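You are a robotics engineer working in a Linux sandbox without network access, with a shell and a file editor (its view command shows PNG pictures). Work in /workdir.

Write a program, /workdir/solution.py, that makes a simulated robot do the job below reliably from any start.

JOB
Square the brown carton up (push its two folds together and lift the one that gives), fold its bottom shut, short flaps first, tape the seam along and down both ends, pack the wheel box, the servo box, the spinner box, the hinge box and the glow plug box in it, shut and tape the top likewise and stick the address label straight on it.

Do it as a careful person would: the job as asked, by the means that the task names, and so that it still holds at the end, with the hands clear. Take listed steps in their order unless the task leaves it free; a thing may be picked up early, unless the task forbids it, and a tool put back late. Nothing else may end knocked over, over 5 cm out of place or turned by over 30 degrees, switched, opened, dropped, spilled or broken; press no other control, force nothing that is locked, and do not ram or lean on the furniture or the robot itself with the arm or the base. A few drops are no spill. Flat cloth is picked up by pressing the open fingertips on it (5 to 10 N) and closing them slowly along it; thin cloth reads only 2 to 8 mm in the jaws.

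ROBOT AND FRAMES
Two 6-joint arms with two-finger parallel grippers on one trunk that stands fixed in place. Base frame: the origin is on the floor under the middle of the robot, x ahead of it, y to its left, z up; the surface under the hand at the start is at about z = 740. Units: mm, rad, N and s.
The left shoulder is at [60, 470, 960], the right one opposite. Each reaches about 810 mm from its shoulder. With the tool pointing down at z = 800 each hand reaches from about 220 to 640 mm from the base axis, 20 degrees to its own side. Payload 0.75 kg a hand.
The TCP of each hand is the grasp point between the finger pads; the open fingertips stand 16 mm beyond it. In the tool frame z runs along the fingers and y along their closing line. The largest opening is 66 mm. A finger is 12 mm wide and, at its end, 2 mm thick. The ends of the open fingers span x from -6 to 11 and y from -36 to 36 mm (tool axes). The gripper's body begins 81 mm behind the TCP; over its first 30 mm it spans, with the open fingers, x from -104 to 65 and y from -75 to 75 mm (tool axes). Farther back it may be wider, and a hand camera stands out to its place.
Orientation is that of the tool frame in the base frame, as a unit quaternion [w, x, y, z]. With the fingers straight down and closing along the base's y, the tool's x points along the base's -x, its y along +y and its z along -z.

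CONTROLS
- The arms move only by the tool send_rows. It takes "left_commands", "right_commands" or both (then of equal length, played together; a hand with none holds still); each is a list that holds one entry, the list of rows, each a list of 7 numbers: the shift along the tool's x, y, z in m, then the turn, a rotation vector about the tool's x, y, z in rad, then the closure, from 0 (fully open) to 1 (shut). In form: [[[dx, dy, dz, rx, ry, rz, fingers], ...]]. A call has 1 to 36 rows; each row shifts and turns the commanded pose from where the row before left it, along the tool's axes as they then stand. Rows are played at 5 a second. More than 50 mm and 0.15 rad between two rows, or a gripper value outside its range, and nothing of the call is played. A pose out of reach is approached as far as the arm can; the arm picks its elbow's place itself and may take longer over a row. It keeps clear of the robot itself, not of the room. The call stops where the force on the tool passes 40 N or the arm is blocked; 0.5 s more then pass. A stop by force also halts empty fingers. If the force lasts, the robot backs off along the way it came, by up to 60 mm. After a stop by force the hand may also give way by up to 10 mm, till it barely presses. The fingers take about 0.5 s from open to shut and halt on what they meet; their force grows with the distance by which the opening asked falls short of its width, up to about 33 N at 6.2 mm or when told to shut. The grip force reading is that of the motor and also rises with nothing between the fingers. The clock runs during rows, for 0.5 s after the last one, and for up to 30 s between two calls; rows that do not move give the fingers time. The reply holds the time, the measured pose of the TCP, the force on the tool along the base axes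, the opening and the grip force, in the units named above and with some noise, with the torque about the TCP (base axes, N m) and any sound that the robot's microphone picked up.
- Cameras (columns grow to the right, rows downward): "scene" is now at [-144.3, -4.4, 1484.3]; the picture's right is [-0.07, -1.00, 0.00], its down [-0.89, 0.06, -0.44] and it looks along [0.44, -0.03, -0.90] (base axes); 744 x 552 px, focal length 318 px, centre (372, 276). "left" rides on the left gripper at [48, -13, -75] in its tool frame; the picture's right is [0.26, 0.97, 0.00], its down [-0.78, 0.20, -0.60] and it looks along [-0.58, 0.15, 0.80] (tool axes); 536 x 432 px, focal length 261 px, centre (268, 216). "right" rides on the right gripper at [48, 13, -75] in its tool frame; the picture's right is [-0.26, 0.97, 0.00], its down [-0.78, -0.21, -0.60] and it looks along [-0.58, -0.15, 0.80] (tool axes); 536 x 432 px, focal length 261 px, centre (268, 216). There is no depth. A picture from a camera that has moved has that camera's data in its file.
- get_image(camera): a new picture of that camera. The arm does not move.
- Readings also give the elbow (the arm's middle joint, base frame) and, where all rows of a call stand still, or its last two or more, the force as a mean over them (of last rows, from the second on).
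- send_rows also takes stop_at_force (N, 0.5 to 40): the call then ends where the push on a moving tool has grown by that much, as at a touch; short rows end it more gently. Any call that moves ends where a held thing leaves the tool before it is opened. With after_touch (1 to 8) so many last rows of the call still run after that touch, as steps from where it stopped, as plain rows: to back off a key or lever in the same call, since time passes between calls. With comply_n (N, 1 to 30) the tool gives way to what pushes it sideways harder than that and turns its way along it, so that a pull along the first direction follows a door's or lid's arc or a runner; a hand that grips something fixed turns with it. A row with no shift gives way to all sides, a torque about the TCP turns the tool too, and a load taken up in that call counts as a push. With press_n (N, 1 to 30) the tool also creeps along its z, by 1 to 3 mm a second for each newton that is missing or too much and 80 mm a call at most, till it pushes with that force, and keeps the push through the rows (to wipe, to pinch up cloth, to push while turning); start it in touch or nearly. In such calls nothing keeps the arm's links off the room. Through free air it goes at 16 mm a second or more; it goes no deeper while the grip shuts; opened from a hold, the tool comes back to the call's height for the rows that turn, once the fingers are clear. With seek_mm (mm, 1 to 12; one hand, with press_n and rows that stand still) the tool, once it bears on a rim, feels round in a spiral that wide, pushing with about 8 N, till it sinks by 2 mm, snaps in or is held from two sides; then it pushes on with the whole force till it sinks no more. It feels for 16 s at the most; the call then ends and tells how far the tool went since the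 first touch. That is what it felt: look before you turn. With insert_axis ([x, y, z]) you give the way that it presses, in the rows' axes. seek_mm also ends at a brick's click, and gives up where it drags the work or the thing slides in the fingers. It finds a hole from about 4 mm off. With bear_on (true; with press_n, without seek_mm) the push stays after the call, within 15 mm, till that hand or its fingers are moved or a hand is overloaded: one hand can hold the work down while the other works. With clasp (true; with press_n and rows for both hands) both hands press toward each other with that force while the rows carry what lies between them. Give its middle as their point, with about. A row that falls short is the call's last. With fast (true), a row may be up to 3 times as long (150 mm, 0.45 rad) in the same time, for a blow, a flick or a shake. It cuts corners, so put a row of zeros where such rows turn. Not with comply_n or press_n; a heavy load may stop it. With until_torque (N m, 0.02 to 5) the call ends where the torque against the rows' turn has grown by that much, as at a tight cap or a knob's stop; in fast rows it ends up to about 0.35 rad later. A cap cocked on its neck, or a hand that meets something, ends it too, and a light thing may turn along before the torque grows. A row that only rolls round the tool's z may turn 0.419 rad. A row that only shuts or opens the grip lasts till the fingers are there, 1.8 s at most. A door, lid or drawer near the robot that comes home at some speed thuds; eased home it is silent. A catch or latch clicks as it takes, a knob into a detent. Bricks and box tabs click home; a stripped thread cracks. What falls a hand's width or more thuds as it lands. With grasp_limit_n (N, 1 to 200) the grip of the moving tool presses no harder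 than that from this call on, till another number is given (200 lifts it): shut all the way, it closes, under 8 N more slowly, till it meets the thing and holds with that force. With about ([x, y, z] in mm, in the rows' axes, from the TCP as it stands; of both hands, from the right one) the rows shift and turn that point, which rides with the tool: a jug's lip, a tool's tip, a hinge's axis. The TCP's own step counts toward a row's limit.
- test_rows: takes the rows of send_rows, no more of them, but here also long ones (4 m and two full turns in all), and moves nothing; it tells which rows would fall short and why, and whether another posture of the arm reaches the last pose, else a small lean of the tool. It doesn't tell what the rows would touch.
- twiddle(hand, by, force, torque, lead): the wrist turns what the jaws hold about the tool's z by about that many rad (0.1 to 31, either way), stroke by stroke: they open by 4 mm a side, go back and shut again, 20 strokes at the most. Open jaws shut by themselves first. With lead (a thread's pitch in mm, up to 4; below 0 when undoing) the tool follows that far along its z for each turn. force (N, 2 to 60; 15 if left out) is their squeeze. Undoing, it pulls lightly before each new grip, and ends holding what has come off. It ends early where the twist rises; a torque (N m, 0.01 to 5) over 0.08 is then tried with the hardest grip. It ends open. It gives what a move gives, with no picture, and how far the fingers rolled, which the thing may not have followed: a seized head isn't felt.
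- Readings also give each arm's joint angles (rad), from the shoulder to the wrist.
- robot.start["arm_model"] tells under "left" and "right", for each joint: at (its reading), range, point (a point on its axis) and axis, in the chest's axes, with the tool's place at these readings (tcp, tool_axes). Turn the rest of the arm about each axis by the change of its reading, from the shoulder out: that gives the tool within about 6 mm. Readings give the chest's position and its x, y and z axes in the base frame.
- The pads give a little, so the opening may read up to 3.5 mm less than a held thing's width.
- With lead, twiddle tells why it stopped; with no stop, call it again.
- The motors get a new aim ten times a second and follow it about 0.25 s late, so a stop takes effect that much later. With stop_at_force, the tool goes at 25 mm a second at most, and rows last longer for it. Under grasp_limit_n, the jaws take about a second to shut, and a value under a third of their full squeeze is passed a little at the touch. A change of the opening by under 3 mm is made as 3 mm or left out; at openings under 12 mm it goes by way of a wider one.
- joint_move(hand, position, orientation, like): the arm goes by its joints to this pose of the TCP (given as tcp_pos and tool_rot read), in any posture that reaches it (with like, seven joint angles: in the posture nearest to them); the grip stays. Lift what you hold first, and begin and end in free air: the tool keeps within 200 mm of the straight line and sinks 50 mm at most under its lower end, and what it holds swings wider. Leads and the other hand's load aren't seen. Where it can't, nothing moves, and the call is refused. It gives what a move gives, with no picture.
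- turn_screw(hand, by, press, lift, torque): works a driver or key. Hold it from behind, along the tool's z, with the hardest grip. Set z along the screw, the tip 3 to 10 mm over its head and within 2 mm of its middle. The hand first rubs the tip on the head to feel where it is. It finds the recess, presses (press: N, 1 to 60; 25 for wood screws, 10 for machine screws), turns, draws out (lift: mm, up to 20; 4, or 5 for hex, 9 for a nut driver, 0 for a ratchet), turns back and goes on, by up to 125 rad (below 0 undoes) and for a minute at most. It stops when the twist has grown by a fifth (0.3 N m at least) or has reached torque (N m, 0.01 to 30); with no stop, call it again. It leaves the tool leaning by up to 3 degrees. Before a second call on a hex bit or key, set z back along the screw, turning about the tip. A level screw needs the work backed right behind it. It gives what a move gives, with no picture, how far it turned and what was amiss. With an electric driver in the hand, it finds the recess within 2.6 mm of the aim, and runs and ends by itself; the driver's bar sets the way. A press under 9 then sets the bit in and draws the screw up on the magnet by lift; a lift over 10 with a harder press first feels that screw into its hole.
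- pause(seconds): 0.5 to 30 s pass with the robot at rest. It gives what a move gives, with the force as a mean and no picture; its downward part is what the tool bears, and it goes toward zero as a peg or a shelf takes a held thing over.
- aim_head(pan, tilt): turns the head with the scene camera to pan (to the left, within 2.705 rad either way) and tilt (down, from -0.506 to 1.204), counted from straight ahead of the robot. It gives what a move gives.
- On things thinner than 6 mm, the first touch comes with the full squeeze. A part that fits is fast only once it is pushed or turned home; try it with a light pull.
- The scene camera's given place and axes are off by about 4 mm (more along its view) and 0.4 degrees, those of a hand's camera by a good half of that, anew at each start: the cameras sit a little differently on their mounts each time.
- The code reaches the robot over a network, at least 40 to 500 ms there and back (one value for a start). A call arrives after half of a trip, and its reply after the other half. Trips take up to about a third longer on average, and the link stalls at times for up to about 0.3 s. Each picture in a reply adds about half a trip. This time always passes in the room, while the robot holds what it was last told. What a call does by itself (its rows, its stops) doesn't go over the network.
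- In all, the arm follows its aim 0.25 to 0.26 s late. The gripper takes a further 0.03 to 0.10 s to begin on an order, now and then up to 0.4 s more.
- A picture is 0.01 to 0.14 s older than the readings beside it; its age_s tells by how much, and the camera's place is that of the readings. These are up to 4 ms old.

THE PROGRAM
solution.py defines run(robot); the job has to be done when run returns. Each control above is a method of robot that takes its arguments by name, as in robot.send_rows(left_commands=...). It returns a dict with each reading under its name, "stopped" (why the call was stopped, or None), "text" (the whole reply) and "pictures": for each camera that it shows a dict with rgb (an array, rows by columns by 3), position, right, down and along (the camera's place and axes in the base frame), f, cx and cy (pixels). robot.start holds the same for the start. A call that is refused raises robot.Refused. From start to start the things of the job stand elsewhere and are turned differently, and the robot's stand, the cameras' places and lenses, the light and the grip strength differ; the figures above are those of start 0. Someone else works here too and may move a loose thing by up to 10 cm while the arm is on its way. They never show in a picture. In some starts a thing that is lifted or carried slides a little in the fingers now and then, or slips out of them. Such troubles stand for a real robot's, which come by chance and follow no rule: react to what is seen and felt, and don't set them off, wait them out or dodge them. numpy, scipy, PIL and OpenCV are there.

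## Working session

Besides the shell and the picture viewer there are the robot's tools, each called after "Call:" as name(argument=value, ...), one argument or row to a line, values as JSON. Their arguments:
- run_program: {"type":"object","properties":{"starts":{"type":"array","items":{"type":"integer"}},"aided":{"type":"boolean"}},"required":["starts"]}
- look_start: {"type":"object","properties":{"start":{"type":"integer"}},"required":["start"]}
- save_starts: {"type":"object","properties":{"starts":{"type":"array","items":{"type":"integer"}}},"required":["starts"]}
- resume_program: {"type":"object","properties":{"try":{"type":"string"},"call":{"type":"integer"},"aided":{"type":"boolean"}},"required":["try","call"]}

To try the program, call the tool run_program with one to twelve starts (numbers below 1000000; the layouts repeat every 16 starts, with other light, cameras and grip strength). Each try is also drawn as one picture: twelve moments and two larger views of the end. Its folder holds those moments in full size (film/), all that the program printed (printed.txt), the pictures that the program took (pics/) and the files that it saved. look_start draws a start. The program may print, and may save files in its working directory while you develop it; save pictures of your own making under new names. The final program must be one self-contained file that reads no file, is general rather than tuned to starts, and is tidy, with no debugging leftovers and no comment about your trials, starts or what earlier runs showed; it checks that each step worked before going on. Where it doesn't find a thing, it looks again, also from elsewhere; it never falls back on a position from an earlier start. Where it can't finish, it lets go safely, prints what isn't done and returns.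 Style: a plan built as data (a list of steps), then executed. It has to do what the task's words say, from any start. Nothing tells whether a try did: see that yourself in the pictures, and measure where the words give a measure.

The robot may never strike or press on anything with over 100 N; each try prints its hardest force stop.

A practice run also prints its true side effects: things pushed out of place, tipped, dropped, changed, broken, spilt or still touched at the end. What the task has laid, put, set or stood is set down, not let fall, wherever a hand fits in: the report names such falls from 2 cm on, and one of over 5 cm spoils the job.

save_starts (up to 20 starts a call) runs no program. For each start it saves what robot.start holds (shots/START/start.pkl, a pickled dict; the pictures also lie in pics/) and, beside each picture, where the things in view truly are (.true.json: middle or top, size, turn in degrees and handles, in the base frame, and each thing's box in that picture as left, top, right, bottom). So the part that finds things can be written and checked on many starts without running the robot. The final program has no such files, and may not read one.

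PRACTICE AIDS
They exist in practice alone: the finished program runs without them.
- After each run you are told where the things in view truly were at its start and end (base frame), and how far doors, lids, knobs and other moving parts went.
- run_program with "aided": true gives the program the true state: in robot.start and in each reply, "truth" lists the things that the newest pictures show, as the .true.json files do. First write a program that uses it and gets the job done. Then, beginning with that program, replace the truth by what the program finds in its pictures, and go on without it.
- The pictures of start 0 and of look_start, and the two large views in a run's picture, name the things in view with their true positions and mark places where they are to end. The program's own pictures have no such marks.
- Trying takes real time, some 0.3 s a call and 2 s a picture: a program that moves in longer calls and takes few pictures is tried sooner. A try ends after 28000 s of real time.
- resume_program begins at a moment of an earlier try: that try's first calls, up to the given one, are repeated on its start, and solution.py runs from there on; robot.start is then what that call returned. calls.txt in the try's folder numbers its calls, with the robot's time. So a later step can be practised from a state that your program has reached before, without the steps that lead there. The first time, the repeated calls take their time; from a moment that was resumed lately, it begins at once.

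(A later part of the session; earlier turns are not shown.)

```bash
cd /workdir; wc -l src/*.py; ls dev tools; ls runs | tail -20
```

```text
   660 src/10_core.py
   378 src/20_sight.py
   142 src/30_finders.py
   199 src/40_cell.py
   384 src/50_carton.py
   220 src/60_tape.py
   229 src/70_boxes.py
   116 src/80_label.py
    72 src/90_plan.py
  2400 total
dev:
base0.py
cal2v.py
cal_start2.py
core.py
e10.py
e11.py
e12.py
e13.py
e14.py
e15.py
e16.py
e17.py
e18.py
e19.py
e2.py
e20.py
e21.py
e22.py
e23.py
e24.py
e25.py
e26.py
e27.py
e28.py
e29.py
e3.py
e30.py
e4.py
e5.py
e6.py
e7.py
e8.py
e9.py
harness.py
lib1.py
lib2.py
old
r1.py
r2.py
r3.py
r4.py
x1.py
x10.py
x11.py
x12.py
x13.py
x14.py
x15.py
x16.py
x17.py
x18.py
x19.py
x2.py
x20.py
x21.py
x22.py
x23.py
x24.py
x25.py
x3.py
x4.py
x5.py
x6.py
x8.py
x9.py
xl.py
xr.py

tools:
brief
build.py
cal.py
cal2.py
dry.py
dryall
dump.py
ed.py
fric.py
geo.py
gunin.py
guns
gunv.py
gunways.py
kp.py
last
lay.py
mont.py
off.py
over
plot.py
rect.py
scan.py
show
sounds
sq
sq2
st.py
surv.py
t1.py
t2.py
t3.py
views.py
vw.py
110_start124
110_start126
110_start127
111_start112
112_start128
112_start129
112_start130
112_start131
112_start134
112_start136
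112_start138
112_start139
112_start140
112_start141
112_start142
112_start143
113_start130
114_start130
115_start140
116_start140
```

```bash
cd /workdir; cat src/60_tape.py
```

```text
# ---------------------------------------------------------------- taping

GUN_BALLS = np.array([(-45, 0, 0, 20), (-15, 0, 0, 20), (15, 0, 0, 20), (50, 0, 0, 24), (131, 27, 0, 58),
                      (180, 0, 0, 36), (210, -18, 0, 32), (235, -30, 0, 28)], float)

# The roller's way in the carton's frame: along the seam, height, and the gun's forward lean in degrees.
# It lies inside the carton by as much as the soft arm needs to press the tape on.
TO_THE_FIRST_END = [(-160, 20, 0), (-140, 4, 0), (-134, 11, 0)]
ONTO_THE_TOP = [(-102, 66, 0), (-104, 76, 0), (-104, 76, 0), (-100, 51, 0), (-90, 51, 5), (-75, 51, 10), (-50, 51, 15)]
ALONG_THE_SEAM = [(0, 51, 20), (50, 51, 25), (90, 52, 30), (108, 54, 35), (130, 64, 45), (144, 76, 60), (141, 68, 70)]
TO_THE_SECOND_END = [(136, 45, 84), (128, 45, 84)]
CUTTING = [(112, 11, 55), (122, 11, 40), (135, 11, 32), (165, 11, 32), (190, 26, 20)]
RETURNING = [(170, 135, 20), (-160, 135, 0)]
SKETCH = (TO_THE_FIRST_END[1:2] + ONTO_THE_TOP[::6] + ALONG_THE_SEAM[3:4] + TO_THE_SECOND_END[:1] + [(100, 18, 84)]
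          + CUTTING[2:] + RETURNING)
DRIFTS = (8, 15, 0, 8)  # guesses at how far the leaning gun's weight bends the roller aside, unseen by the motors

# Where the tape has to show.
SEAM_SPOTS = grid(range(-95, 96, 19), [0], LONG_HINGE + CARD)
END_SPOTS = np.array([(LENGTH / 2 + CARD, 0, LONG_HINGE - depth) for depth in (9, 18, 27, 36)])


def gun_at(frame, along, height, lean):
    return frame @ tool_at(vec(along, 0, height), np.column_stack([-Z, -X, Y]) @ rot_z(rad(lean)), ROLLER)


def gun_ready(carton):
    """Where the gun hangs nose down beside the carton."""
    return gun_at(carton.base, -160, 215, 0)


def strip(carton, keys, drift=0):
    """The gun's poses along part of a strip. Low down it leans less, to keep the hand above the robot's stand."""
    return [gun_at(carton.frame @ pose(-drift * np.sin(rad(lean)) * Y), along, height,
                   min(lean, np.interp(carton.frame[2, 3] + height - BENCH, (40, 98, 130), (64, 76, 84))))
            for along, height, lean in keys]


def raising(cell, roll, swivel):
    """The gun's poses as it is tipped up steeply on its nose, so that it does not twist in the fingers, and then lifted.
    A little roll and swivel at the outset lead the wrist past its limits."""
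    end, yaw, nose = gun_ready(cell.carton), yaw_of(cell.gun[:3, 0]), apply(cell.gun, NOSE)
    poses = [tool_at(nose - 54 * share * heading(yaw),
                     rot_z(yaw + share * rad(swivel)) @ rot_y(share * PI / 4) @ rot_x(rad(roll) * (1 - share ** 2)), NOSE)
             for share in np.linspace(0, 1, 4)]
    yaw += rad(swivel)
    first, last, turn = apply(poses[-1], HELD_AT), apply(end, HELD_AT), (yaw_of(end[:3, 2]) - yaw) % (2 * PI)
    too_far = cell.right.outward(cell.gun) * max(0, norm((cell.gun[:3, 3] - cell.right.shoulder)[:2]) - 350)
    for share, dip, rise, drawn_in in ((0, 59, 0, 0.8), (0.1, 62, 0.5, 1), (0.3, 66, 0.9, 1), (0.45, 70, 1, 0.7),
                                       (0.6, 75, 1, 0.4), (0.8, 85, 1, 0.2), (1, 90, 1, 0)):
        axes = rot_z(yaw + share * turn) @ rot_y(rad(dip))
        first[2] = (nose + axes @ (HELD_AT - NOSE))[2]
        poses.append(tool_at(first + (last - first) * (share ** 1.5, share ** 1.5, rise) - drawn_in * too_far, axes, HELD_AT))
    return poses


def gun_grasp(tilt):
    return tool_at(HELD_AT - 16 * Z, tool_axes((np.sin(rad(tilt)), 0, -np.cos(rad(tilt))), y=-Y), 17 * Z)


@motion('right', 50, ('gun handle', 'gun head', 'carton'), tilt=(37, 44, 30), roll=(0, 5, 9), swivel=(10, 30))
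def work_with_the_gun(cell, _, tilt, roll, swivel):
    """From where the hand looks at the gun, where it grasps it, how it lifts it, and a sketch of the taping."""
    run = [gun @ gun_grasp(tilt) for gun in raising(cell, roll, swivel) + strip(cell.carton, SKETCH)]
    return [shifted(run[0], cell.gun[:3, :3] @ by) for by in ((-50, -15, 125), (-5, -roll, 60))] + run


def take_gun(cell):
    arm = cell.right

    def gun_stays():
        before = cell.gun
        cell.gun = find_gun(cell.look(arm), (before @ pose(ROLL_MIDDLE), (120, 120)))
        if cell.gun is None:
            cell.gun = before
            cell.see_gun()
        distance, angle = gap(before, cell.gun)
        return distance < 20 and angle < 0.15

    if arm.held:
        cell.put_back(arm)
    cell.see_gun()
    way = cell.approach(work_with_the_gun, gun_stays)[arm]
    cell.move({arm: way.run[1]})
    cell.settle(arm)
    cell.move({arm: way.run[2]}, speed=90, dwell=1)
    cell.pinch('handle', {arm: 22}, 5)
    home = cell.supposing(gun=cell.gun_place).weigh(
        work_with_the_gun._replace(options=choices(tilt=[way.option['tilt']], roll=(0, 5, 9), swivel=(10, 30))))[1]
    arm.hold('tape gun', gun_grasp(way.option['tilt']), GUN_BALLS, (home[arm] if home else way).run[12:0:-1])
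    cell.move({arm: way.run[3:13]}, speed=[100] * 3 + [150] * 7)
    cell.make_sure_of(arm)


def holds_gun(cell):
    """Whether the head sees the gun in the hand, sitting so that it can be worked; notes how it sits there."""
    arm = cell.right
    if not arm.held:
        return False
    view = cell.look()
    view.balls, view.doubtful = [part[:-len(GUN_BALLS)] for part in view.balls], np.zeros_like(view.doubtful)
    gun = find_held_gun(view, arm.at @ inverse(arm.grasp))
    log('   gun', gun is not None and (apply(arm.grasp @ inverse(arm.at) @ gun, ROLLER) - ROLLER, deg(turn_of(arm.grasp @ inverse(arm.at) @ gun))))
    if gun is None:
        return False
    grasp = inverse(gun) @ arm.at
    way_back = [p @ inverse(arm.grasp) @ grasp for p in arm.way_back]
    arm.grasp, arm.way_back = grasp, way_back if arm.ways(way_back) else arm.way_back
    return bool(arm.ways([gun @ grasp for gun in strip(cell.carton, SKETCH)]))


@motion('left', FULL_OPENING, tilt=(50, 42, 34), facing=(1, -1))
def hold_on_both_flaps(cell, _, tilt, facing):
    axes = tool_axes(-Z - np.tan(rad(tilt)) * X, y=facing * Y)
    return [cell.carton.frame @ tool_at(vec(55, 0, z), axes, TIP - 8.5 * facing * X) for z in (112, 87, 26)]


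@motion('left', 0, lean=(0.6, 0.9, 1.2))
def hold_beside_the_seam(cell, _, lean):
    axes = tool_axes((-lean, 1, -1), x=Y)
    return [cell.carton.frame @ tool_at(vec(30, -56, z), axes, TIP - 8.5 * X) for z in (100, 34)]


def tape_seam(cell):
    """The left hand holds the flaps shut while the gun runs up one end, along the seam and down the other end.
    The fingers let the gun twist at little more than the force that the tape needs. So on each end the roller presses
    in by small steps until the tape is heard to take, and keeps pressing further in as it rolls."""
    (left, right), sag = cell.arms, np.zeros(3)

    def roll(keys, speed=35):
        guns = strip(cell.carton, keys, DRIFTS[cell.attempt])
        cell.move({right: [shifted(gun, -sag) @ right.grasp for gun in guns]}, speed)

    def press_on(steps, height, lean):
        girth = right.width
        for along in steps:
            roll([(along, height, lean)])
            if 'rip' in cell.heard or right.width > girth + 0.7:
                break
        return along

    if cell.attempt and not holds_gun(cell):
        take_gun(cell)
        if not holds_gun(cell):
            raise Trouble('the tape gun does not sit well in the hand')
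    holding = cell.approach(hold_on_both_flaps)
    cell.settle(left)
    cell.move(legs(holding, 1), speed=50)
    cell.carton = with_flaps(cell.carton, LONG, 90)
    view = cell.look()
    log('   shut', [(deg(c.flaps[LONG]).round(), round(c.support, 2)) for c in (with_flaps(cell.carton, k, 45).fitted(view) for k in ([], [0], [2]))])
    cell.move({right: gun_ready(cell.carton) @ right.grasp})
    roll(TO_THE_FIRST_END[:1], 120)
    cell.settle(right)
    roll(TO_THE_FIRST_END[1:], 70)
    roll([(press_on(range(-112, -79, 4), 11, 0) + 10, 52, 0)] + ONTO_THE_TOP)
    cell.move({left: shifted(left.goal, vec(0, 20, 60))})
    holding = cell.choose(hold_beside_the_seam)
    cell.swing(holding, {left: 0})
    cell.move(legs(holding, 1), speed=50)
    roll(ALONG_THE_SEAM, 45)
    seam = cell.carton.frame[:3, 0]
    sag = apply(right.at @ inverse(right.grasp), ROLLER) - apply(right.goal @ inverse(right.grasp), ROLLER)
    sag -= seam * (sag @ seam)
    roll(TO_THE_SECOND_END, 20)
    roll([(press_on(range(120, 87, -4), 45, 84) - 10, 11, 84)] + CUTTING, [35] * 4 + [60] * 2)
    cell.move(legs(holding, 0, 1))
    cell.park(left)
    sag = np.zeros(3)
    roll(RETURNING, 150)
    cell.move({right: gun_ready(cell.carton) @ right.grasp})
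    cell.make_sure_of(right)


def shows_tape(view, carton, spots):
    """Whether tape shows, by its redder colour, at those of some spots on the carton that are in view."""
    on, beside = (np.mean([view.at(apply(carton.frame, spots + y * Y), view.redness) for y in offsets], 0)
                  for offsets in ((-12, -7, 7, 12), (-54, -44, 44, 54)))
    seen = view.sees(apply(carton.frame, spots))
    log('   tape', (on / beside * 100 * seen).astype(int))
    return seen.any() and (on > 1.2 * beside)[seen].all()


def is_taped(cell):
    """Whether the head sees tape all along the seam and down the end that faces it."""
    return shows_tape(carton=cell.see_carton(), view=cell.look(), spots=np.vstack([SEAM_SPOTS, END_SPOTS]))


def hidden_end_is_taped(cell):
    arm, frame = cell.right, cell.carton.frame
    spots = END_SPOTS * (-1, 1, 1)
    target, eyes = apply(frame, spots[1]), apply(frame, [(-250, 70, 130), (-230, 100, 160), (-215, 130, 200)])
    if not cell.visit({arm: [cell.camera_at(arm, eye, target, yaw_of(target - eye) + roll)
                             for eye in eyes for roll in (0, 0.6, -0.6)]}, {arm: FULL_OPENING}):
        raise Trouble("no way is found to look at the carton's hidden end")
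    return shows_tape(cell.look(arm), cell.carton, spots)


def mend_tape(cell):
    """Tapes once more, if a first look has found the hidden end bare."""
    if cell.attempt:
        tape_seam(cell)
        return_gun(cell)


def return_gun(cell):
    if not cell.right.held and not gun_is_back(cell):
        take_gun(cell)
    if cell.right.held:
        holds_gun(cell)
        cell.put_back(cell.right)
    cell.park(cell.right)


def gun_is_back(cell):
    if cell.right.held:
        return False
    cell.see_gun()
    distance, angle = gap(cell.gun_place, cell.gun)
    return distance < 35 and angle < rad(20)
```

```bash
cd /workdir; cat src/10_core.py | head -420
```

```text
from collections import namedtuple
from copy import copy
from itertools import product

import cv2
import numpy as np
from scipy.optimize import least_squares
from scipy.spatial import cKDTree
from scipy.spatial.transform import Rotation

# Lengths are in mm, angles in rad unless a name or call says degrees. A pose is a 4x4 matrix.

PI = np.pi
X, Y, Z = np.eye(3)
rad, deg = np.radians, np.degrees
norm = np.linalg.norm

BENCH = 740.0


class Trouble(Exception):
    """A step cannot be carried out or has not worked."""


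class Refusal(Trouble):
    """The robot has refused a call, and nothing has moved."""


class Mishap(Trouble):
    """A trouble with the hands among the things, so that they have to go back the way they came."""


class Slip(Trouble):
    """What a hand held has left its fingers, and may now lie where the hand came from."""


# ---------------------------------------------------------------- geometry

def vec(*values):
    return np.array(values, float)


def unit(v):
    return np.asarray(v, float) / norm(v)


def wrap(angle, period=2 * PI):
    return (angle + period / 2) % period - period / 2


def rot(turn):
    return cv2.Rodrigues(np.asarray(turn, float))[0]


def rot_x(a):
    c, s = np.cos(a), np.sin(a)
    return np.array([[1, 0, 0], [0, c, -s], [0, s, c]])


def rot_y(a):
    c, s = np.cos(a), np.sin(a)
    return np.array([[c, 0, s], [0, 1, 0], [-s, 0, c]])


def rot_z(a):
    c, s = np.cos(a), np.sin(a)
    return np.array([[c, -s, 0], [s, c, 0], [0, 0, 1]])


def turn_of(matrix):
    return Rotation.from_matrix(matrix[:3, :3]).as_rotvec()


def pose(place=(0, 0, 0), axes=np.eye(3)):
    result = np.eye(4)
    result[:3, :3], result[:3, 3] = axes, place
    return result


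def inverse(p):
    return pose(-p[:3, :3].T @ p[:3, 3], p[:3, :3].T)


def apply(p, points):
    return np.asarray(points, float) @ p[:3, :3].T + p[:3, 3]


def shifted(p, by):
    return pose(p[:3, 3] + by, p[:3, :3])


def turned(p, turn, about):
    return pose(about, rot(turn)) @ pose(-np.asarray(about, float)) @ p


def blend(a, b, share):
    return pose(a[:3, 3] + share * (b[:3, 3] - a[:3, 3]), a[:3, :3] @ rot(share * turn_of(inverse(a) @ b)))


def gap(a, b):
    """Distance and angle between two poses."""
    return norm(a[:3, 3] - b[:3, 3]), norm(turn_of(inverse(a) @ b))


def between(keys, parts=4):
    """Rows of numbers in even steps from each key row to the next."""
    keys = np.array(keys, float)
    return [keys[0]] + [a + (b - a) * (k + 1) / parts for a, b in zip(keys, keys[1:]) for k in range(parts)]


def heading(angle):
    return vec(np.cos(angle), np.sin(angle), 0)


def yaw_of(v):
    return np.arctan2(v[1], v[0])


def tool_axes(along, x=None, y=None):
    """Tool axes with the fingers along a direction, and its x or its y as near as can be to a given one."""
    z = unit(along)
    x = unit(np.cross(y, z)) if x is None else unit(x - z * (x @ z))
    return np.column_stack([x, np.cross(z, x), z])


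def tool_at(point, axes, tip=(0, 0, 0)):
    """The tool pose that puts a point of the tool (given in its own frame) at a point in the room."""
    return pose(point - axes @ np.asarray(tip, float), axes)


def spins(angles, axis):
    """Rotation matrices about one base axis, for an array of angles."""
    i, j = (axis + 1) % 3, (axis + 2) % 3
    m = np.zeros(angles.shape + (3, 3))
    m[..., axis, axis], m[..., i, i], m[..., j, j] = 1, np.cos(angles), np.cos(angles)
    m[..., j, i], m[..., i, j] = np.sin(angles), -np.sin(angles)
    return m


def box_distance(frame, half, points):
    """Signed distance of points from a box."""
    beyond = np.abs(apply(inverse(frame), points)) - half
    return norm(np.maximum(beyond, 0), axis=-1) + np.minimum(beyond.max(-1), 0)


def block(low, high, frame=np.eye(4)):
    """A box as its frame and half sizes, from two opposite corners in some frame."""
    return frame @ pose((vec(*high) + low) / 2), (vec(*high) - low) / 2


# ---------------------------------------------------------------- one arm

STAND = block((-420, -900, 0), (178, 900, 833))
UPPER_ARM, FOREARM, HAND = vec(59.55, 0, 300), 300.0, 199.75
JOINT_LOW = vec(-3.054, -1.815, 0.035, -3.054, -1.832, -3.054)
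JOINT_HIGH = vec(3.054, 1.221, 3.106, 3.054, 2.199, 3.054)
FULL_OPENING = 66.0
DENSITY = 3  # joint vectors in a planned track for each pose of its run


def hand_balls(width):
    """Balls (x, y, z, radius in the tool frame) that cover a hand."""
    fingers = [(2, side * (width / 2 + out), z, radius) for side in (1, -1)
               for out, z, radius in ((1, 11, 9), (5, -8, 14), (10, -33, 20), (14, -61, 27))]
    rail = [(x, y, -96, 25) for x in (-12, 17) for y in (-57, -19, 19, 57)]
    cameras = [(-82, 0, -112, 40), (-45, 0, -120, 26), (48, 0, -85, 28)]
    return np.array(fingers + rail + cameras + [(0, 0, z, 42) for z in (-135, -170, -200)], float)


class Arm:
    """Kinematics, calibration and friction model of one arm. Joint vectors are as the motors read them."""

    def __init__(self, side, start):
        self.side = side
        self.sign = 1 if side == 'right' else -1
        self.shoulder = vec(*start['arm_model'][side]['point'][1]) + vec(*start['chest position']).round()
        self.errors = np.zeros(18)  # joint zeros (6), base shift and turn (6), camera shift and turn (6)
        self.take(start)
        self.restart()
        self.closure = 0.0
        self.hold(None)

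    def take(self, reply):
        w, x, y, z = reply[self.side + '_tool_rot']
        self.read_pose = pose(reply[self.side + '_tcp_pos'], Rotation.from_quat([x, y, z, w]).as_matrix())
        self.joints = np.delete(reply[self.side + '_joint angles'], 2)
        self.width, self.force = reply[self.side + '_width'], vec(*reply[self.side + '_ft_force'])

    def hold(self, name, grasp=np.eye(4), balls=(), way_back=()):
        """Notes what the hand carries: the tool's pose and covering balls (x, y, z, radius) in the thing's frame,
        and the poses by which it is put back, the last of them after the fingers have opened."""
        self.held, self.grasp, self.load, self.way_back = name, grasp, np.reshape(balls, (-1, 4)), list(way_back)
        self.girth = self.width

    def restart(self):
        """The commanded pose has become the measured one."""
        self.commanded = self.read_pose.copy()
        self.aim = self.joints.copy()
        self.lean = np.zeros(6)
        self.trim = np.zeros(6)

    def chain(self, q):
        """Elbow, wrist and tool pose of the ideal arm."""
        s = self.sign
        upper = rot_z(s * q[0]) @ rot_y(q[1])
        fore = upper @ rot_y(q[2])
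        elbow = self.shoulder + upper @ UPPER_ARM
        wrist = elbow + FOREARM * fore[:, 2]
        axes = fore @ rot_z(s * q[3]) @ rot_y(q[4]) @ rot_z(s * q[5])
        return elbow, wrist, pose(wrist + HAND * axes[:, 2], axes)

    def ideal(self, q):
        return self.chain(q)[2]

    def balls(self, q, width=None):
        """Centres and radii of balls that cover the arm and its load, for an array of joint vectors."""
        q, s = q + self.errors[:6], self.sign
        upper = spins(s * q[..., 0], 2) @ spins(q[..., 1], 1)
        fore = upper @ spins(q[..., 2], 1)
        axes = fore @ spins(s * q[..., 3], 2) @ spins(q[..., 4], 1) @ spins(s * q[..., 5], 2)
        above = self.shoulder + vec(0.5, 0.75, 1)[:, None] * (upper @ UPPER_ARM)[..., None, :]
        links = above[..., -1:, :] + np.linspace(60, FOREARM, 5)[:, None] * fore[..., None, :, 2]
        load = np.c_[apply(inverse(self.grasp), self.load[:, :3]), self.load[:, 3]]
        hand = np.vstack([hand_balls(self.width if width is None else width), load])
        held = links[..., -1:, :] + (hand[:, :3] + HAND * Z) @ np.swapaxes(axes, -1, -2)
        centres = apply(self.base_error(self.errors), np.concatenate([above, links, held], -2))
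        return centres, np.r_[[48] * 3, [40] * 5, hand[:, 3]]

    def base_error(self, errors):
        return shifted(turned(np.eye(4), errors[9:12], self.shoulder), errors[6:9])

    def true(self, q, errors=None):
        errors = self.errors if errors is None else errors
        return self.base_error(errors) @ self.ideal(q + errors[:6])

    @property
    def at(self):
        """Where the tool truly is."""
        return self.true(self.joints) @ inverse(self.ideal(self.joints)) @ self.read_pose

    @property
    def goal(self):
        """Where the tool is meant to be."""
        return self.true(self.aim)

    def outward(self, p):
        """The level direction from the shoulder to a pose."""
        return heading(yaw_of(p[:3, 3] - self.shoulder))

    def postures(self, target):
        """The joint vectors (wrist bent one way or the other) that put the tool at a true pose."""
        p, s = inverse(self.base_error(self.errors)) @ target, self.sign
        w = p[:3, 3] - HAND * p[:3, 2] - self.shoulder
        upper = norm(UPPER_ARM)
        cosine = (w @ w - upper ** 2 - FOREARM ** 2) / (2 * upper * FOREARM)
        if abs(cosine) > 0.995:
            return []
        bend, kink = np.arccos(cosine), np.arctan2(UPPER_ARM[0], UPPER_ARM[2])
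        slope = np.arctan2(np.hypot(w[0], w[1]), w[2])
        lift = slope - np.arctan2(FOREARM * np.sin(bend), upper + FOREARM * np.cos(bend)) - kink
        m = (rot_z(yaw_of(w)) @ rot_y(lift + bend + kink)).T @ p[:3, :3]
        return [vec(s * yaw_of(w), lift, bend + kink, s * np.arctan2(k * m[1, 2], k * m[0, 2]),
                    k * np.arccos(np.clip(m[2, 2], -1, 1)), s * np.arctan2(k * m[2, 1], -k * m[2, 0]))
                - self.errors[:6] for k in (1, -1)]

    @staticmethod
    def slack(q):
        return min((q - JOINT_LOW).min(), (JOINT_HIGH - q).min())

    def follow(self, poses, q=None):
        """The joints along a run of true poses, or None where the arm cannot follow it."""
        q, track = self.aim if q is None else q, []
        for p in poses:
            options = [q + wrap(option - q) for option in self.postures(p)]
            if not options:
                return None
            q = min(options, key=lambda option: np.abs(option - q).sum())
            if self.slack(q) < 0.02:
                return None
            track.append(q)
        return track

    def ways(self, poses):
        """The joint tracks by which the arm can follow a run of true poses, each with how awkward it is."""
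        if not poses or not all(self.postures(p) for p in poses):
            return []
        dense = poses[:1] + [blend(a, b, (k + 1) / DENSITY) for a, b in zip(poses, poses[1:]) for k in range(DENSITY)]
        tracks = filter(None, (self.follow(dense, wrap(q)) for q in self.postures(poses[0])))
        return [(self.awkwardness(np.array(track)), np.array(track)) for track in tracks]

    def awkwardness(self, track):
        travel = np.abs(np.diff(track, axis=0, prepend=[self.aim])).sum()
        cramped, straight = 0.25 - self.slack(track), 0.35 - np.abs(track[:, 4]).min()
        stretched = 0.55 - track[:, 2].min()
        return 0.3 * travel + 30 * max(0, cramped) + 30 * max(0, straight) + 15 * max(0, stretched)

    def command_for(self, q):
        """Aims at these joints; returns the joints to command, given that each trails by its friction."""
        self.lean = np.clip(self.lean + (q - self.aim) / 0.0015, -1, 1)
        self.aim = q
        reach = norm((self.chain(q)[1] - self.shoulder)[:2])
        rising = vec(-3, 2, 0, -3, -2, -4)
        falling = vec(2, 18 + 0.048 * reach, 15, 4, 4.5, 2)
        lag = (rising + falling + self.lean * (rising - falling)) / 2000
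        return np.clip(q - lag - self.trim, JOINT_LOW + 0.004, JOINT_HIGH - 0.004)


# ---------------------------------------------------------------- both arms and the head

ROW_TIME, ROWS_PER_CALL = 0.2, 36
MARGIN = 25.0


def closure_for(width):
    return float(np.clip(1 - width / FULL_OPENING, 0, 1))


def choices(**values):
    """All combinations of some named values, each with a handicap that grows the later its values are listed."""
    combinations = product(*(enumerate(listed) for listed in values.values()))
    table = [(sum(rank for rank, _ in combination), dict(zip(values, (value for _, value in combination))))
             for combination in combinations]
    return sorted(table, key=lambda entry: entry[0])


# Something that one hand does, or two in step. make(cell, arm, **option) gives a hand's run of poses; two hands take
# the same of the shared options. On their way the hands keep clear of all that they are not meant to touch.
Motion = namedtuple('Motion', 'make sides width touched shared options')
# One way for an arm to make a motion: the option taken, its run of poses, its joint track and what it costs.
Way = namedtuple('Way', 'option run track cost')
BOTH = 'left right'


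def motion(sides, width, touched=('carton',), shared=choices(), **options):
    return lambda make: Motion(make, sides.split(), width, touched, shared, choices(**options))


def legs(ways, first, last=None):
    """Part of each arm's run."""
    return {arm: way.run[first:last] for arm, way in ways.items()}


class Body:
    """Moves the arms to true poses."""

    def __init__(self, robot):
        self.robot = robot
        self.left, self.right = Arm('left', robot.start), Arm('right', robot.start)
        self.arms = (self.left, self.right)
        self.heard = ''
        self.trail = []  # each arm's joints and closure, row by row, since the hands were last in free air

    def surroundings(self):
        return {'bench': block((-500, -1500, 0), (1300, 1500, BENCH - 20)), 'own stand': STAND,
                'own head': block((-320, -150, 1380), (-60, 150, 1600))}

    def obstacles(self, *touched):
        """Everything known that the hands have to keep clear of, as boxes by name."""
        return {name: box for name, box in self.surroundings().items() if name not in touched}

    def other(self, arm):
        return self.left if arm is self.right else self.right

    def call(self, control, **arguments):
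        try:
            reply = getattr(self.robot, control)(**arguments)
        except self.robot.Refused as refusal:
            raise Refusal(f'{control} was refused: {refusal}')
        self.heard = reply.get('heard') or ''
        if 'left_tcp_pos' in reply:
            for arm in self.arms:
                arm.take(reply)
        return reply

    def wait(self, seconds):
        self.call('pause', seconds=seconds)

    def go_by_joints(self, arm, q):
        target = arm.ideal(q)
        x, y, z, w = Rotation.from_matrix(target[:3, :3]).as_quat().tolist()
        reply = self.call('joint_move', hand=arm.side, position=target[:3, 3].tolist(), orientation=[w, x, y, z],
                          like=np.insert(q, 2, 0).tolist())
        arm.restart()
        self.trail = []
        if reply['stopped']:
            raise Trouble(f"the {arm.side} arm was stopped: {reply['stopped']}")
        arm.commanded = target

    def anchor(self, arm):
        """Makes the commanded pose known again, with the hand in free air."""
        self.go_by_joints(arm, arm.joints - vec(0, 0.015, 0.005, 0, 0, 0))

    def play(self, tracks, widths=None):
        """Plays joint tracks, one entry a row."""
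        count = max(len(track) for track in tracks.values())
        tracks = {arm: list(track) + [track[-1]] * (count - len(track)) for arm, track in tracks.items()}
        poses, closures, strides, before = {}, {}, [], {arm: (arm.aim, arm.closure) for arm in self.arms}
        for arm, track in tracks.items():
            strides.append(np.abs(np.diff(track, axis=0, prepend=[arm.aim])).max(1))
            poses[arm] = [arm.commanded] + [arm.ideal(arm.command_for(q)) for q in track]
            width = (widths or {}).get(arm)
            closures[arm] = ([arm.closure] * count if width is None else
                             [closure_for(w) for w in np.broadcast_to(width, count)])
        trail = [before] + [{**before, **{arm: (tracks[arm][i], closures[arm][i]) for arm in tracks}} for i in range(count)]
        rows = {arm: [] for arm in tracks}
        for i in range(count):
            steps = [gap(p[i], p[i + 1]) for p in poses.values()]
            parts = int(max(*(max(d / 49, a / 0.147) for d, a in steps), np.max(strides, 0)[i] / 0.28)) + 1
            for arm, p in poses.items():
                for k in range(parts):
                    step = inverse(blend(p[i], p[i + 1], k / parts)) @ blend(p[i], p[i + 1], (k + 1) / parts)
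                    rows[arm].append([*(step[:3, 3] / 1000).tolist(), *turn_of(step).tolist(), closures[arm][i]])
        for first in range(0, len(rows[arm]), ROWS_PER_CALL):
            commands = {arm.side + '_commands': [rows[arm][first:first + ROWS_PER_CALL]] for arm in tracks}
            reply = self.call('send_rows', **commands)
            for arm in tracks:
                arm.closure = commands[arm.side + '_commands'][0][-1][6]
            stop = reply['stopped'] or next((key for key in reply if 'out of reach' in key), None)
            if stop:
                for arm in tracks:
```

```bash
cd /workdir; sed -n 421,660p src/10_core.py; cat src/90_plan.py
```

```text
                    arm.restart()
                reached = np.argmin([sum(norm(row[arm][0] - arm.joints) for arm in tracks) for row in trail])
                self.trail += trail[:reached + 1]
                if 'left the tool' not in stop:
                    raise Mishap(f'a move was cut short: {stop}')
                (self.left if 'left hand' in stop else self.right).hold(None)
                raise Slip(f'a move was cut short: {stop}')
        self.trail += trail
        for arm in tracks:
            arm.commanded = poses[arm][-1]

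    def retrace(self):
        """Undoes what the hands, fingers and all, have done since they were last in free air."""
        trail = self.trail[::-1]
        for arm in self.arms:
            self.anchor(arm)
        if trail:
            self.play({arm: [row[arm][0] for row in trail] for arm in self.arms},
                      {arm: [FULL_OPENING * (1 - row[arm][1]) for row in trail] for arm in self.arms})
        for arm in self.arms:
            if arm.closure < 1:
                arm.hold(None)

    def withdraw(self):
        """Opens empty hands a little and draws them straight back; then takes both up, as far as there is room."""
        for arm in self.arms:
            self.anchor(arm)
        self.grip({arm: max(arm.width, 20) for arm in self.arms if not arm.held})
        for arm in self.arms:
            for length, height in product([0] if arm.held else (60, 30, 0), (400, 280, 200, 120)):
                back = shifted(arm.goal, -length * arm.goal[:3, 2])
                route = [back, shifted(back, max(0, BENCH + height - back[2, 3]) * Z)]
                track = arm.follow(route)
                if track and min(self.gaps(arm, np.array(track), None, self.obstacles('carton'), ()).values()) > -12:
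                    self.move({arm: route}, speed=100)
                    break

    def move(self, routes, speed=150, widths=None, dwell=0):
        """Follows routes of true poses in straight lines, the arms keeping step.
        The speed, and a hand's width, is one number or one for each pose of the route."""
        routes = {arm: [arm.goal] + (route if isinstance(route, list) else [route]) for arm, route in routes.items()}
        poses, done = {arm: [] for arm in routes}, []
        count = max(len(route) for route in routes.values()) - 1
        for i, pace in enumerate(np.broadcast_to(speed, count)):
            ends = {arm: (route[min(i, len(route) - 1)], route[min(i + 1, len(route) - 1)])
                    for arm, route in routes.items()}
            time = max(max(d / pace, a / 0.65) for d, a in (gap(*leg) for leg in ends.values()))
            shares = np.linspace(0, 1, max(1, int(np.ceil(time / ROW_TIME - 0.05))) + 1)[1:]
            done += list(i + shares)
            for arm, leg in ends.items():
                poses[arm] += [blend(*leg, share) for share in shares]
        tracks = {arm: arm.follow(poses[arm]) for arm in routes}
        for arm, track in tracks.items():
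            if track is None:
                raise Mishap(f'the {arm.side} arm cannot reach {routes[arm][-1][:3, 3].round()}')
        widths = {arm: np.interp(done + done[-1:] * dwell, 1 + np.arange(np.size(w)), np.ravel(w))
                  for arm, w in (widths or {}).items()}
        self.play({arm: track + [track[-1]] * dwell for arm, track in tracks.items()}, widths)

    def grip(self, widths, rows=4):
        self.play({arm: [arm.aim] * rows for arm in widths}, widths)

    def settle(self, *arms, within=1.2, tries=2):
        """Works off what is left between where the hands are and where they are meant to be."""
        for _ in range(tries):
            off = [arm for arm in arms if gap(arm.at, arm.goal)[0] > within]
            if not off:
                return
            for arm in off:
                miss = arm.joints - arm.aim
                moved = np.abs(miss) > 0.0012
                same_way = moved & (np.sign(-miss) == np.sign(arm.lean))
                arm.trim = np.clip(arm.trim + np.where(same_way, miss, 0), -0.06, 0.06)
                arm.lean = np.where(moved, np.sign(-miss), arm.lean)
            self.play({arm: [arm.aim] * 2 for arm in off})

    def gaps(self, arm, track, width, obstacles, others):
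        """How near an arm's track comes to each obstacle, and to the other arm on its track."""
        centres, radii = arm.balls(track, width)
        gaps = {name: (box_distance(*box, centres) - radii).min() for name, box in obstacles.items()}
        if len(others):
            far_centres, far_radii = self.other(arm).balls(np.array(others), width)
            spans = norm(centres[::3, :, None] - far_centres[::3, None], axis=-1) - radii[:, None] - far_radii
            gaps['other arm'] = spans.min()
        return gaps

    def best_way(self, arm, make, options, width, obstacles, others=()):
        """Of the runs that the options give, the one that suits the arm best and leaves it most room."""
        best = None
        for handicap, option in options:
            if best and handicap + 1 > best.cost:
                break
            run = make(self, arm, **option)
            for awkwardness, track in arm.ways(run):
                gaps = vec(*self.gaps(arm, track, width, obstacles, others).values())
                cost = handicap + awkwardness + 0.4 * np.maximum(0, 12 - gaps).sum()
                if gaps.min() > -12 and (best is None or cost < best.cost):
                    best = Way(option, run, track, cost)
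        return best

    def weigh(self, action, **details):
        """The least cost at which a motion can be made, and each arm's way in it."""
        arms, obstacles = [getattr(self, side) for side in action.sides], self.obstacles(*action.touched)
        least, best = np.inf, None
        for handicap, common in action.shared:
            if handicap + 2 > least:
                break
            ways, others = {}, [self.other(arms[0]).aim] if len(arms) == 1 and 'other arm' not in action.touched else ()
            for arm in arms:
                options = [(rank, {**option, **common, **details}) for rank, option in action.options]
                way = self.best_way(arm, action.make, options, action.width, obstacles, others)
                if not way:
                    break
                ways[arm], others = way, way.track
            cost = handicap + sum(way.cost for way in ways.values())
            if len(ways) == len(arms) and cost < least:
                least, best = cost, ways
        return least, best

    def choose(self, action, **details):
        ways = self.weigh(action, **details)[1]
        if not ways:
            raise Trouble(f'no way is found for the {action.make.__name__.replace("_", " ")}')
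        return ways

    def supposing(self, **changes):
        """A copy to plan with, in which some things are otherwise."""
        supposed = copy(self)
        vars(supposed).update(changes)
        return supposed

    def visit(self, targets, widths=None):
        """Swings each hand that can get there to the best of some poses. Returns the arms that went."""
        ways = {arm: self.best_way(arm, lambda *_, target: [target], choices(target=poses), None, self.obstacles())
                for arm, poses in targets.items()}
        ways = {arm: way for arm, way in ways.items() if way}
        if ways:
            self.trail = []
            self.swing(ways, widths)
        return list(ways)

    def pinch(self, name, widths, tolerance):
        """Shuts hands on a thing, of which each is to find a known width between its fingers."""
        self.grip(dict.fromkeys(widths, 0))
        if any(abs(arm.width - width) > tolerance for arm, width in widths.items()):
            raise Mishap(f'the fingers have missed the {name}')

    def make_sure_of(self, arm):
        """Checks, in free air, that a hand still has what it took."""
        name = arm.held
        if arm.width < arm.girth - 6:
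            arm.hold(None)
            raise Trouble(f'the {name} has slipped out of the fingers')

    def put_back(self, arm):
        """Sets down what a hand holds where it was taken from."""
        route, ways = arm.way_back, arm.ways(arm.way_back)
        if not ways:
            raise Trouble(f'no way is found to put the {arm.held} back')
        cost, track = min(ways, key=lambda way: way[0])
        self.trail = []
        self.swing({arm: Way(None, route, track, cost)})
        self.move({arm: route[1:-1]}, speed=np.linspace(160, 90, len(route) - 2), dwell=1)
        self.grip({arm: arm.girth + 18})
        arm.hold(None)
        self.move({arm: route[-1]})

    def detour(self, arm, end, others):
        """A short, smooth curve of joint vectors to the end that keeps clear of everything known."""
        boxes = [*self.obstacles().values(), block((-500, -1500, 0), (1300, 1500, BENCH + 55))]
        far_centres, far_radii = self.other(arm).balls(np.array(others))
        far = cKDTree(far_centres.reshape(-1, 3))

        def clearance(q):
            centres, radii = arm.balls(q)
            spans, which = far.query(centres, distance_upper_bound=150)
            gaps = [spans - np.take(far_radii, which, mode='wrap')] + [box_distance(*box, centres) for box in boxes]
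            return np.stack([(each - radii).min(-1) for each in gaps], -1)

        s = np.linspace(0, 1, 33)[:, None]
        straight = arm.aim + s * (end - arm.aim)
        bumps = np.hstack([3 * s * (1 - s) ** 2, 3 * s ** 2 * (1 - s)])
        first, last = clearance(straight[[0, -1]])
        rise = min(150, 0.5 * norm(arm.balls(end)[0] - arm.balls(arm.aim)[0], axis=1).mean())
        wanted = np.minimum(MARGIN, np.minimum(first + rise * s, last + rise * (1 - s)))

        def judge(bends):
            curves = straight + bumps @ bends
            short = np.maximum(0, wanted - clearance(curves)).max(-1)
            beyond = np.maximum(0, np.maximum(JOINT_LOW + 0.02 - curves, curves - JOINT_HIGH + 0.02))
            length = norm(np.diff(curves, axis=1) * (2, 2, 1.5, 1, 1, 1), axis=2).sum(1)
            return length + 0.04 * short.sum(1) + 0.1 * short.max(1) + 50 * beyond.sum((1, 2)), short.max(1)

        dice = np.random.default_rng(0)
        best = np.zeros((2, 6))
        for spread in (0.3, 0.7, 1.2):
            if judge(best[None])[1][0] < 6:
                return straight + bumps @ best
            middle, scatter = np.tile(vec(0, -0.3, -0.1, 0, 0, 0), (2, 1)), np.full((2, 6), spread)
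            for _ in range(8):
                bends = np.concatenate([[best], middle + scatter * dice.normal(size=(31, 2, 6))])
                elite = bends[np.argsort(judge(bends)[0])[:6]]
                best, middle, scatter = elite[0], elite.mean(0), 0.5 * scatter + 0.5 * elite.std(0)
        if judge(best[None])[1][0] > MARGIN - 6:
            raise Trouble(f'the {arm.side} arm finds no free way to {arm.true(end)[:3, 3].round()}')
        return straight + bumps @ best

    def pass_straight_wrist(self, arm, track, first, last, widths):
        """Rows cannot lead a wrist through its straight position, so the robot's joint move does that stretch of a
        track or, if it refuses, the whole. Returns the rest of the track."""
        self.play({arm: track[:first + 1]}, widths)
        try:
            self.go_by_joints(arm, track[last])
            return track[last:]
        except Refusal:
            self.play({arm: track[first::-1]})
            self.go_by_joints(arm, track[-1])
            return track[-1:]

    def swing(self, ways, widths=None, speed=240, turning=0.7):
        """Goes through free air to where each arm's way begins. Empty hands open to their widths meanwhile."""
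        tracks, widths = {}, {arm: width for arm, width in (widths or {}).items() if not arm.held}
        for arm, way in ways.items():
            other = self.other(arm)
            others = tracks.get(other, [other.aim, ways[other].track[0] if other in ways else other.aim])
            curve = self.detour(arm, way.track[0], others)
            poses = [arm.ideal(q) for q in curve]
            steps = np.array([gap(a, b) for a, b in zip(poses, poses[1:])]) / (speed, turning)
            times = np.maximum(steps.max(1), np.abs(np.diff(curve, axis=0)).max(1) / (1.7 * turning))
            clock = np.r_[0, np.cumsum(times + 1e-6)]
            ticks = np.linspace(0, clock[-1], int(np.ceil(clock[-1] / ROW_TIME)) + 1)
            tracks[arm] = np.column_stack([np.interp(ticks, clock, joint) for joint in curve.T])
        for arm, track in tracks.items():
            straight = np.flatnonzero(np.abs(track[:, 4]) < 0.25)
            if len(straight) and track[:, 4].min() < 0 < track[:, 4].max():
                tracks[arm] = self.pass_straight_wrist(arm, track, straight[0], straight[-1], widths)
        self.play({arm: track[min(1, len(track) - 1):] for arm, track in tracks.items()}, widths)
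        for arm in ways:
            if np.abs(arm.joints - arm.aim).max() > 0.3:
                self.go_by_joints(arm, arm.aim)
# ---------------------------------------------------------------- the plan

Step = namedtuple('Step', 'name act check details needed', defaults=[(), True])
TRIES = 4


def closing(end, deepest, hold):
    return [Step(f'fold the short {end} flaps', fold_short_flaps, short_flaps_are_in, (deepest, hold)),
            Step(f'fold the long {end} flaps', fold_long_flaps, long_flaps_are_in),
            Step(f'take the tape gun for the {end}', take_gun, holds_gun),
            Step(f'tape the {end}', tape_seam, is_taped),
            Step(f'put the tape gun back after the {end}', return_gun, gun_is_back, needed=False),
            Step(f"make sure of the {end} tape's hidden end", mend_tape, hidden_end_is_taped)]


PLAN = [Step('survey the bench', survey, lambda cell: cell.head_errors.any()),
        Step('find the things', find_things, lambda cell: cell.doubtful is not None),
        Step('make room for the carton', make_room, has_room),
        Step('square the carton up', square_up, is_squared),
        Step('stand it bottom up', stand_up, is_stood_up),
        *closing('bottom', 172, 6),
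        Step('turn the carton over', turn_over, is_upright),
        Step('spread its long flaps', spread_long_flaps, long_flaps_are_out),
        *(Step(f'pack the {name}', pack, is_packed, (name,)) for name in SLOTS),
        Step('bring the carton back for taping', bring_to_taping, is_at_taping),
        *closing('top', 155, 20),
        Step('take the label', take_label, holds_label),
        Step('stick it on', stick_label, label_is_on),
        Step('take the hands clear', Cell.park, Cell.hands_are_clear)]


def carry_out(cell, step):
    """Does a step and checks it, a few times if need be. Returns what was amiss in the end, or None."""
    for cell.attempt in range(TRIES):
        amiss = 'it has not worked'
        try:
            try:
                step.act(cell, *step.details)
            except Trouble as trouble:
                amiss = str(trouble)
                if isinstance(trouble, Mishap):
                    cell.retrace()
                elif isinstance(trouble, Slip):
                    cell.withdraw()
            if step.check(cell, *step.details):
                return None
        except Trouble as trouble:
            amiss = str(trouble)
    return amiss


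def let_go(cell):
    """Puts back what the hands hold and takes them clear, as far as that can be done."""
    for arm in cell.arms:
        try:
            if arm.held:
                cell.put_back(arm)
            cell.park(arm)
        except Trouble as trouble:
            print(f'The {arm.side} hand could not be taken clear: {trouble}.')


def run(robot):
    cell = Cell(robot)
    for number, step in enumerate(PLAN):
        amiss = carry_out(cell, step)
        if amiss:
            let_go(cell)
            print(f'Could not {step.name}: {amiss}.')
        if amiss and (step.needed or any(arm.held for arm in cell.arms)):
            print('Not done:', '; '.join(step.name for step in PLAN[number:]))
            return
```

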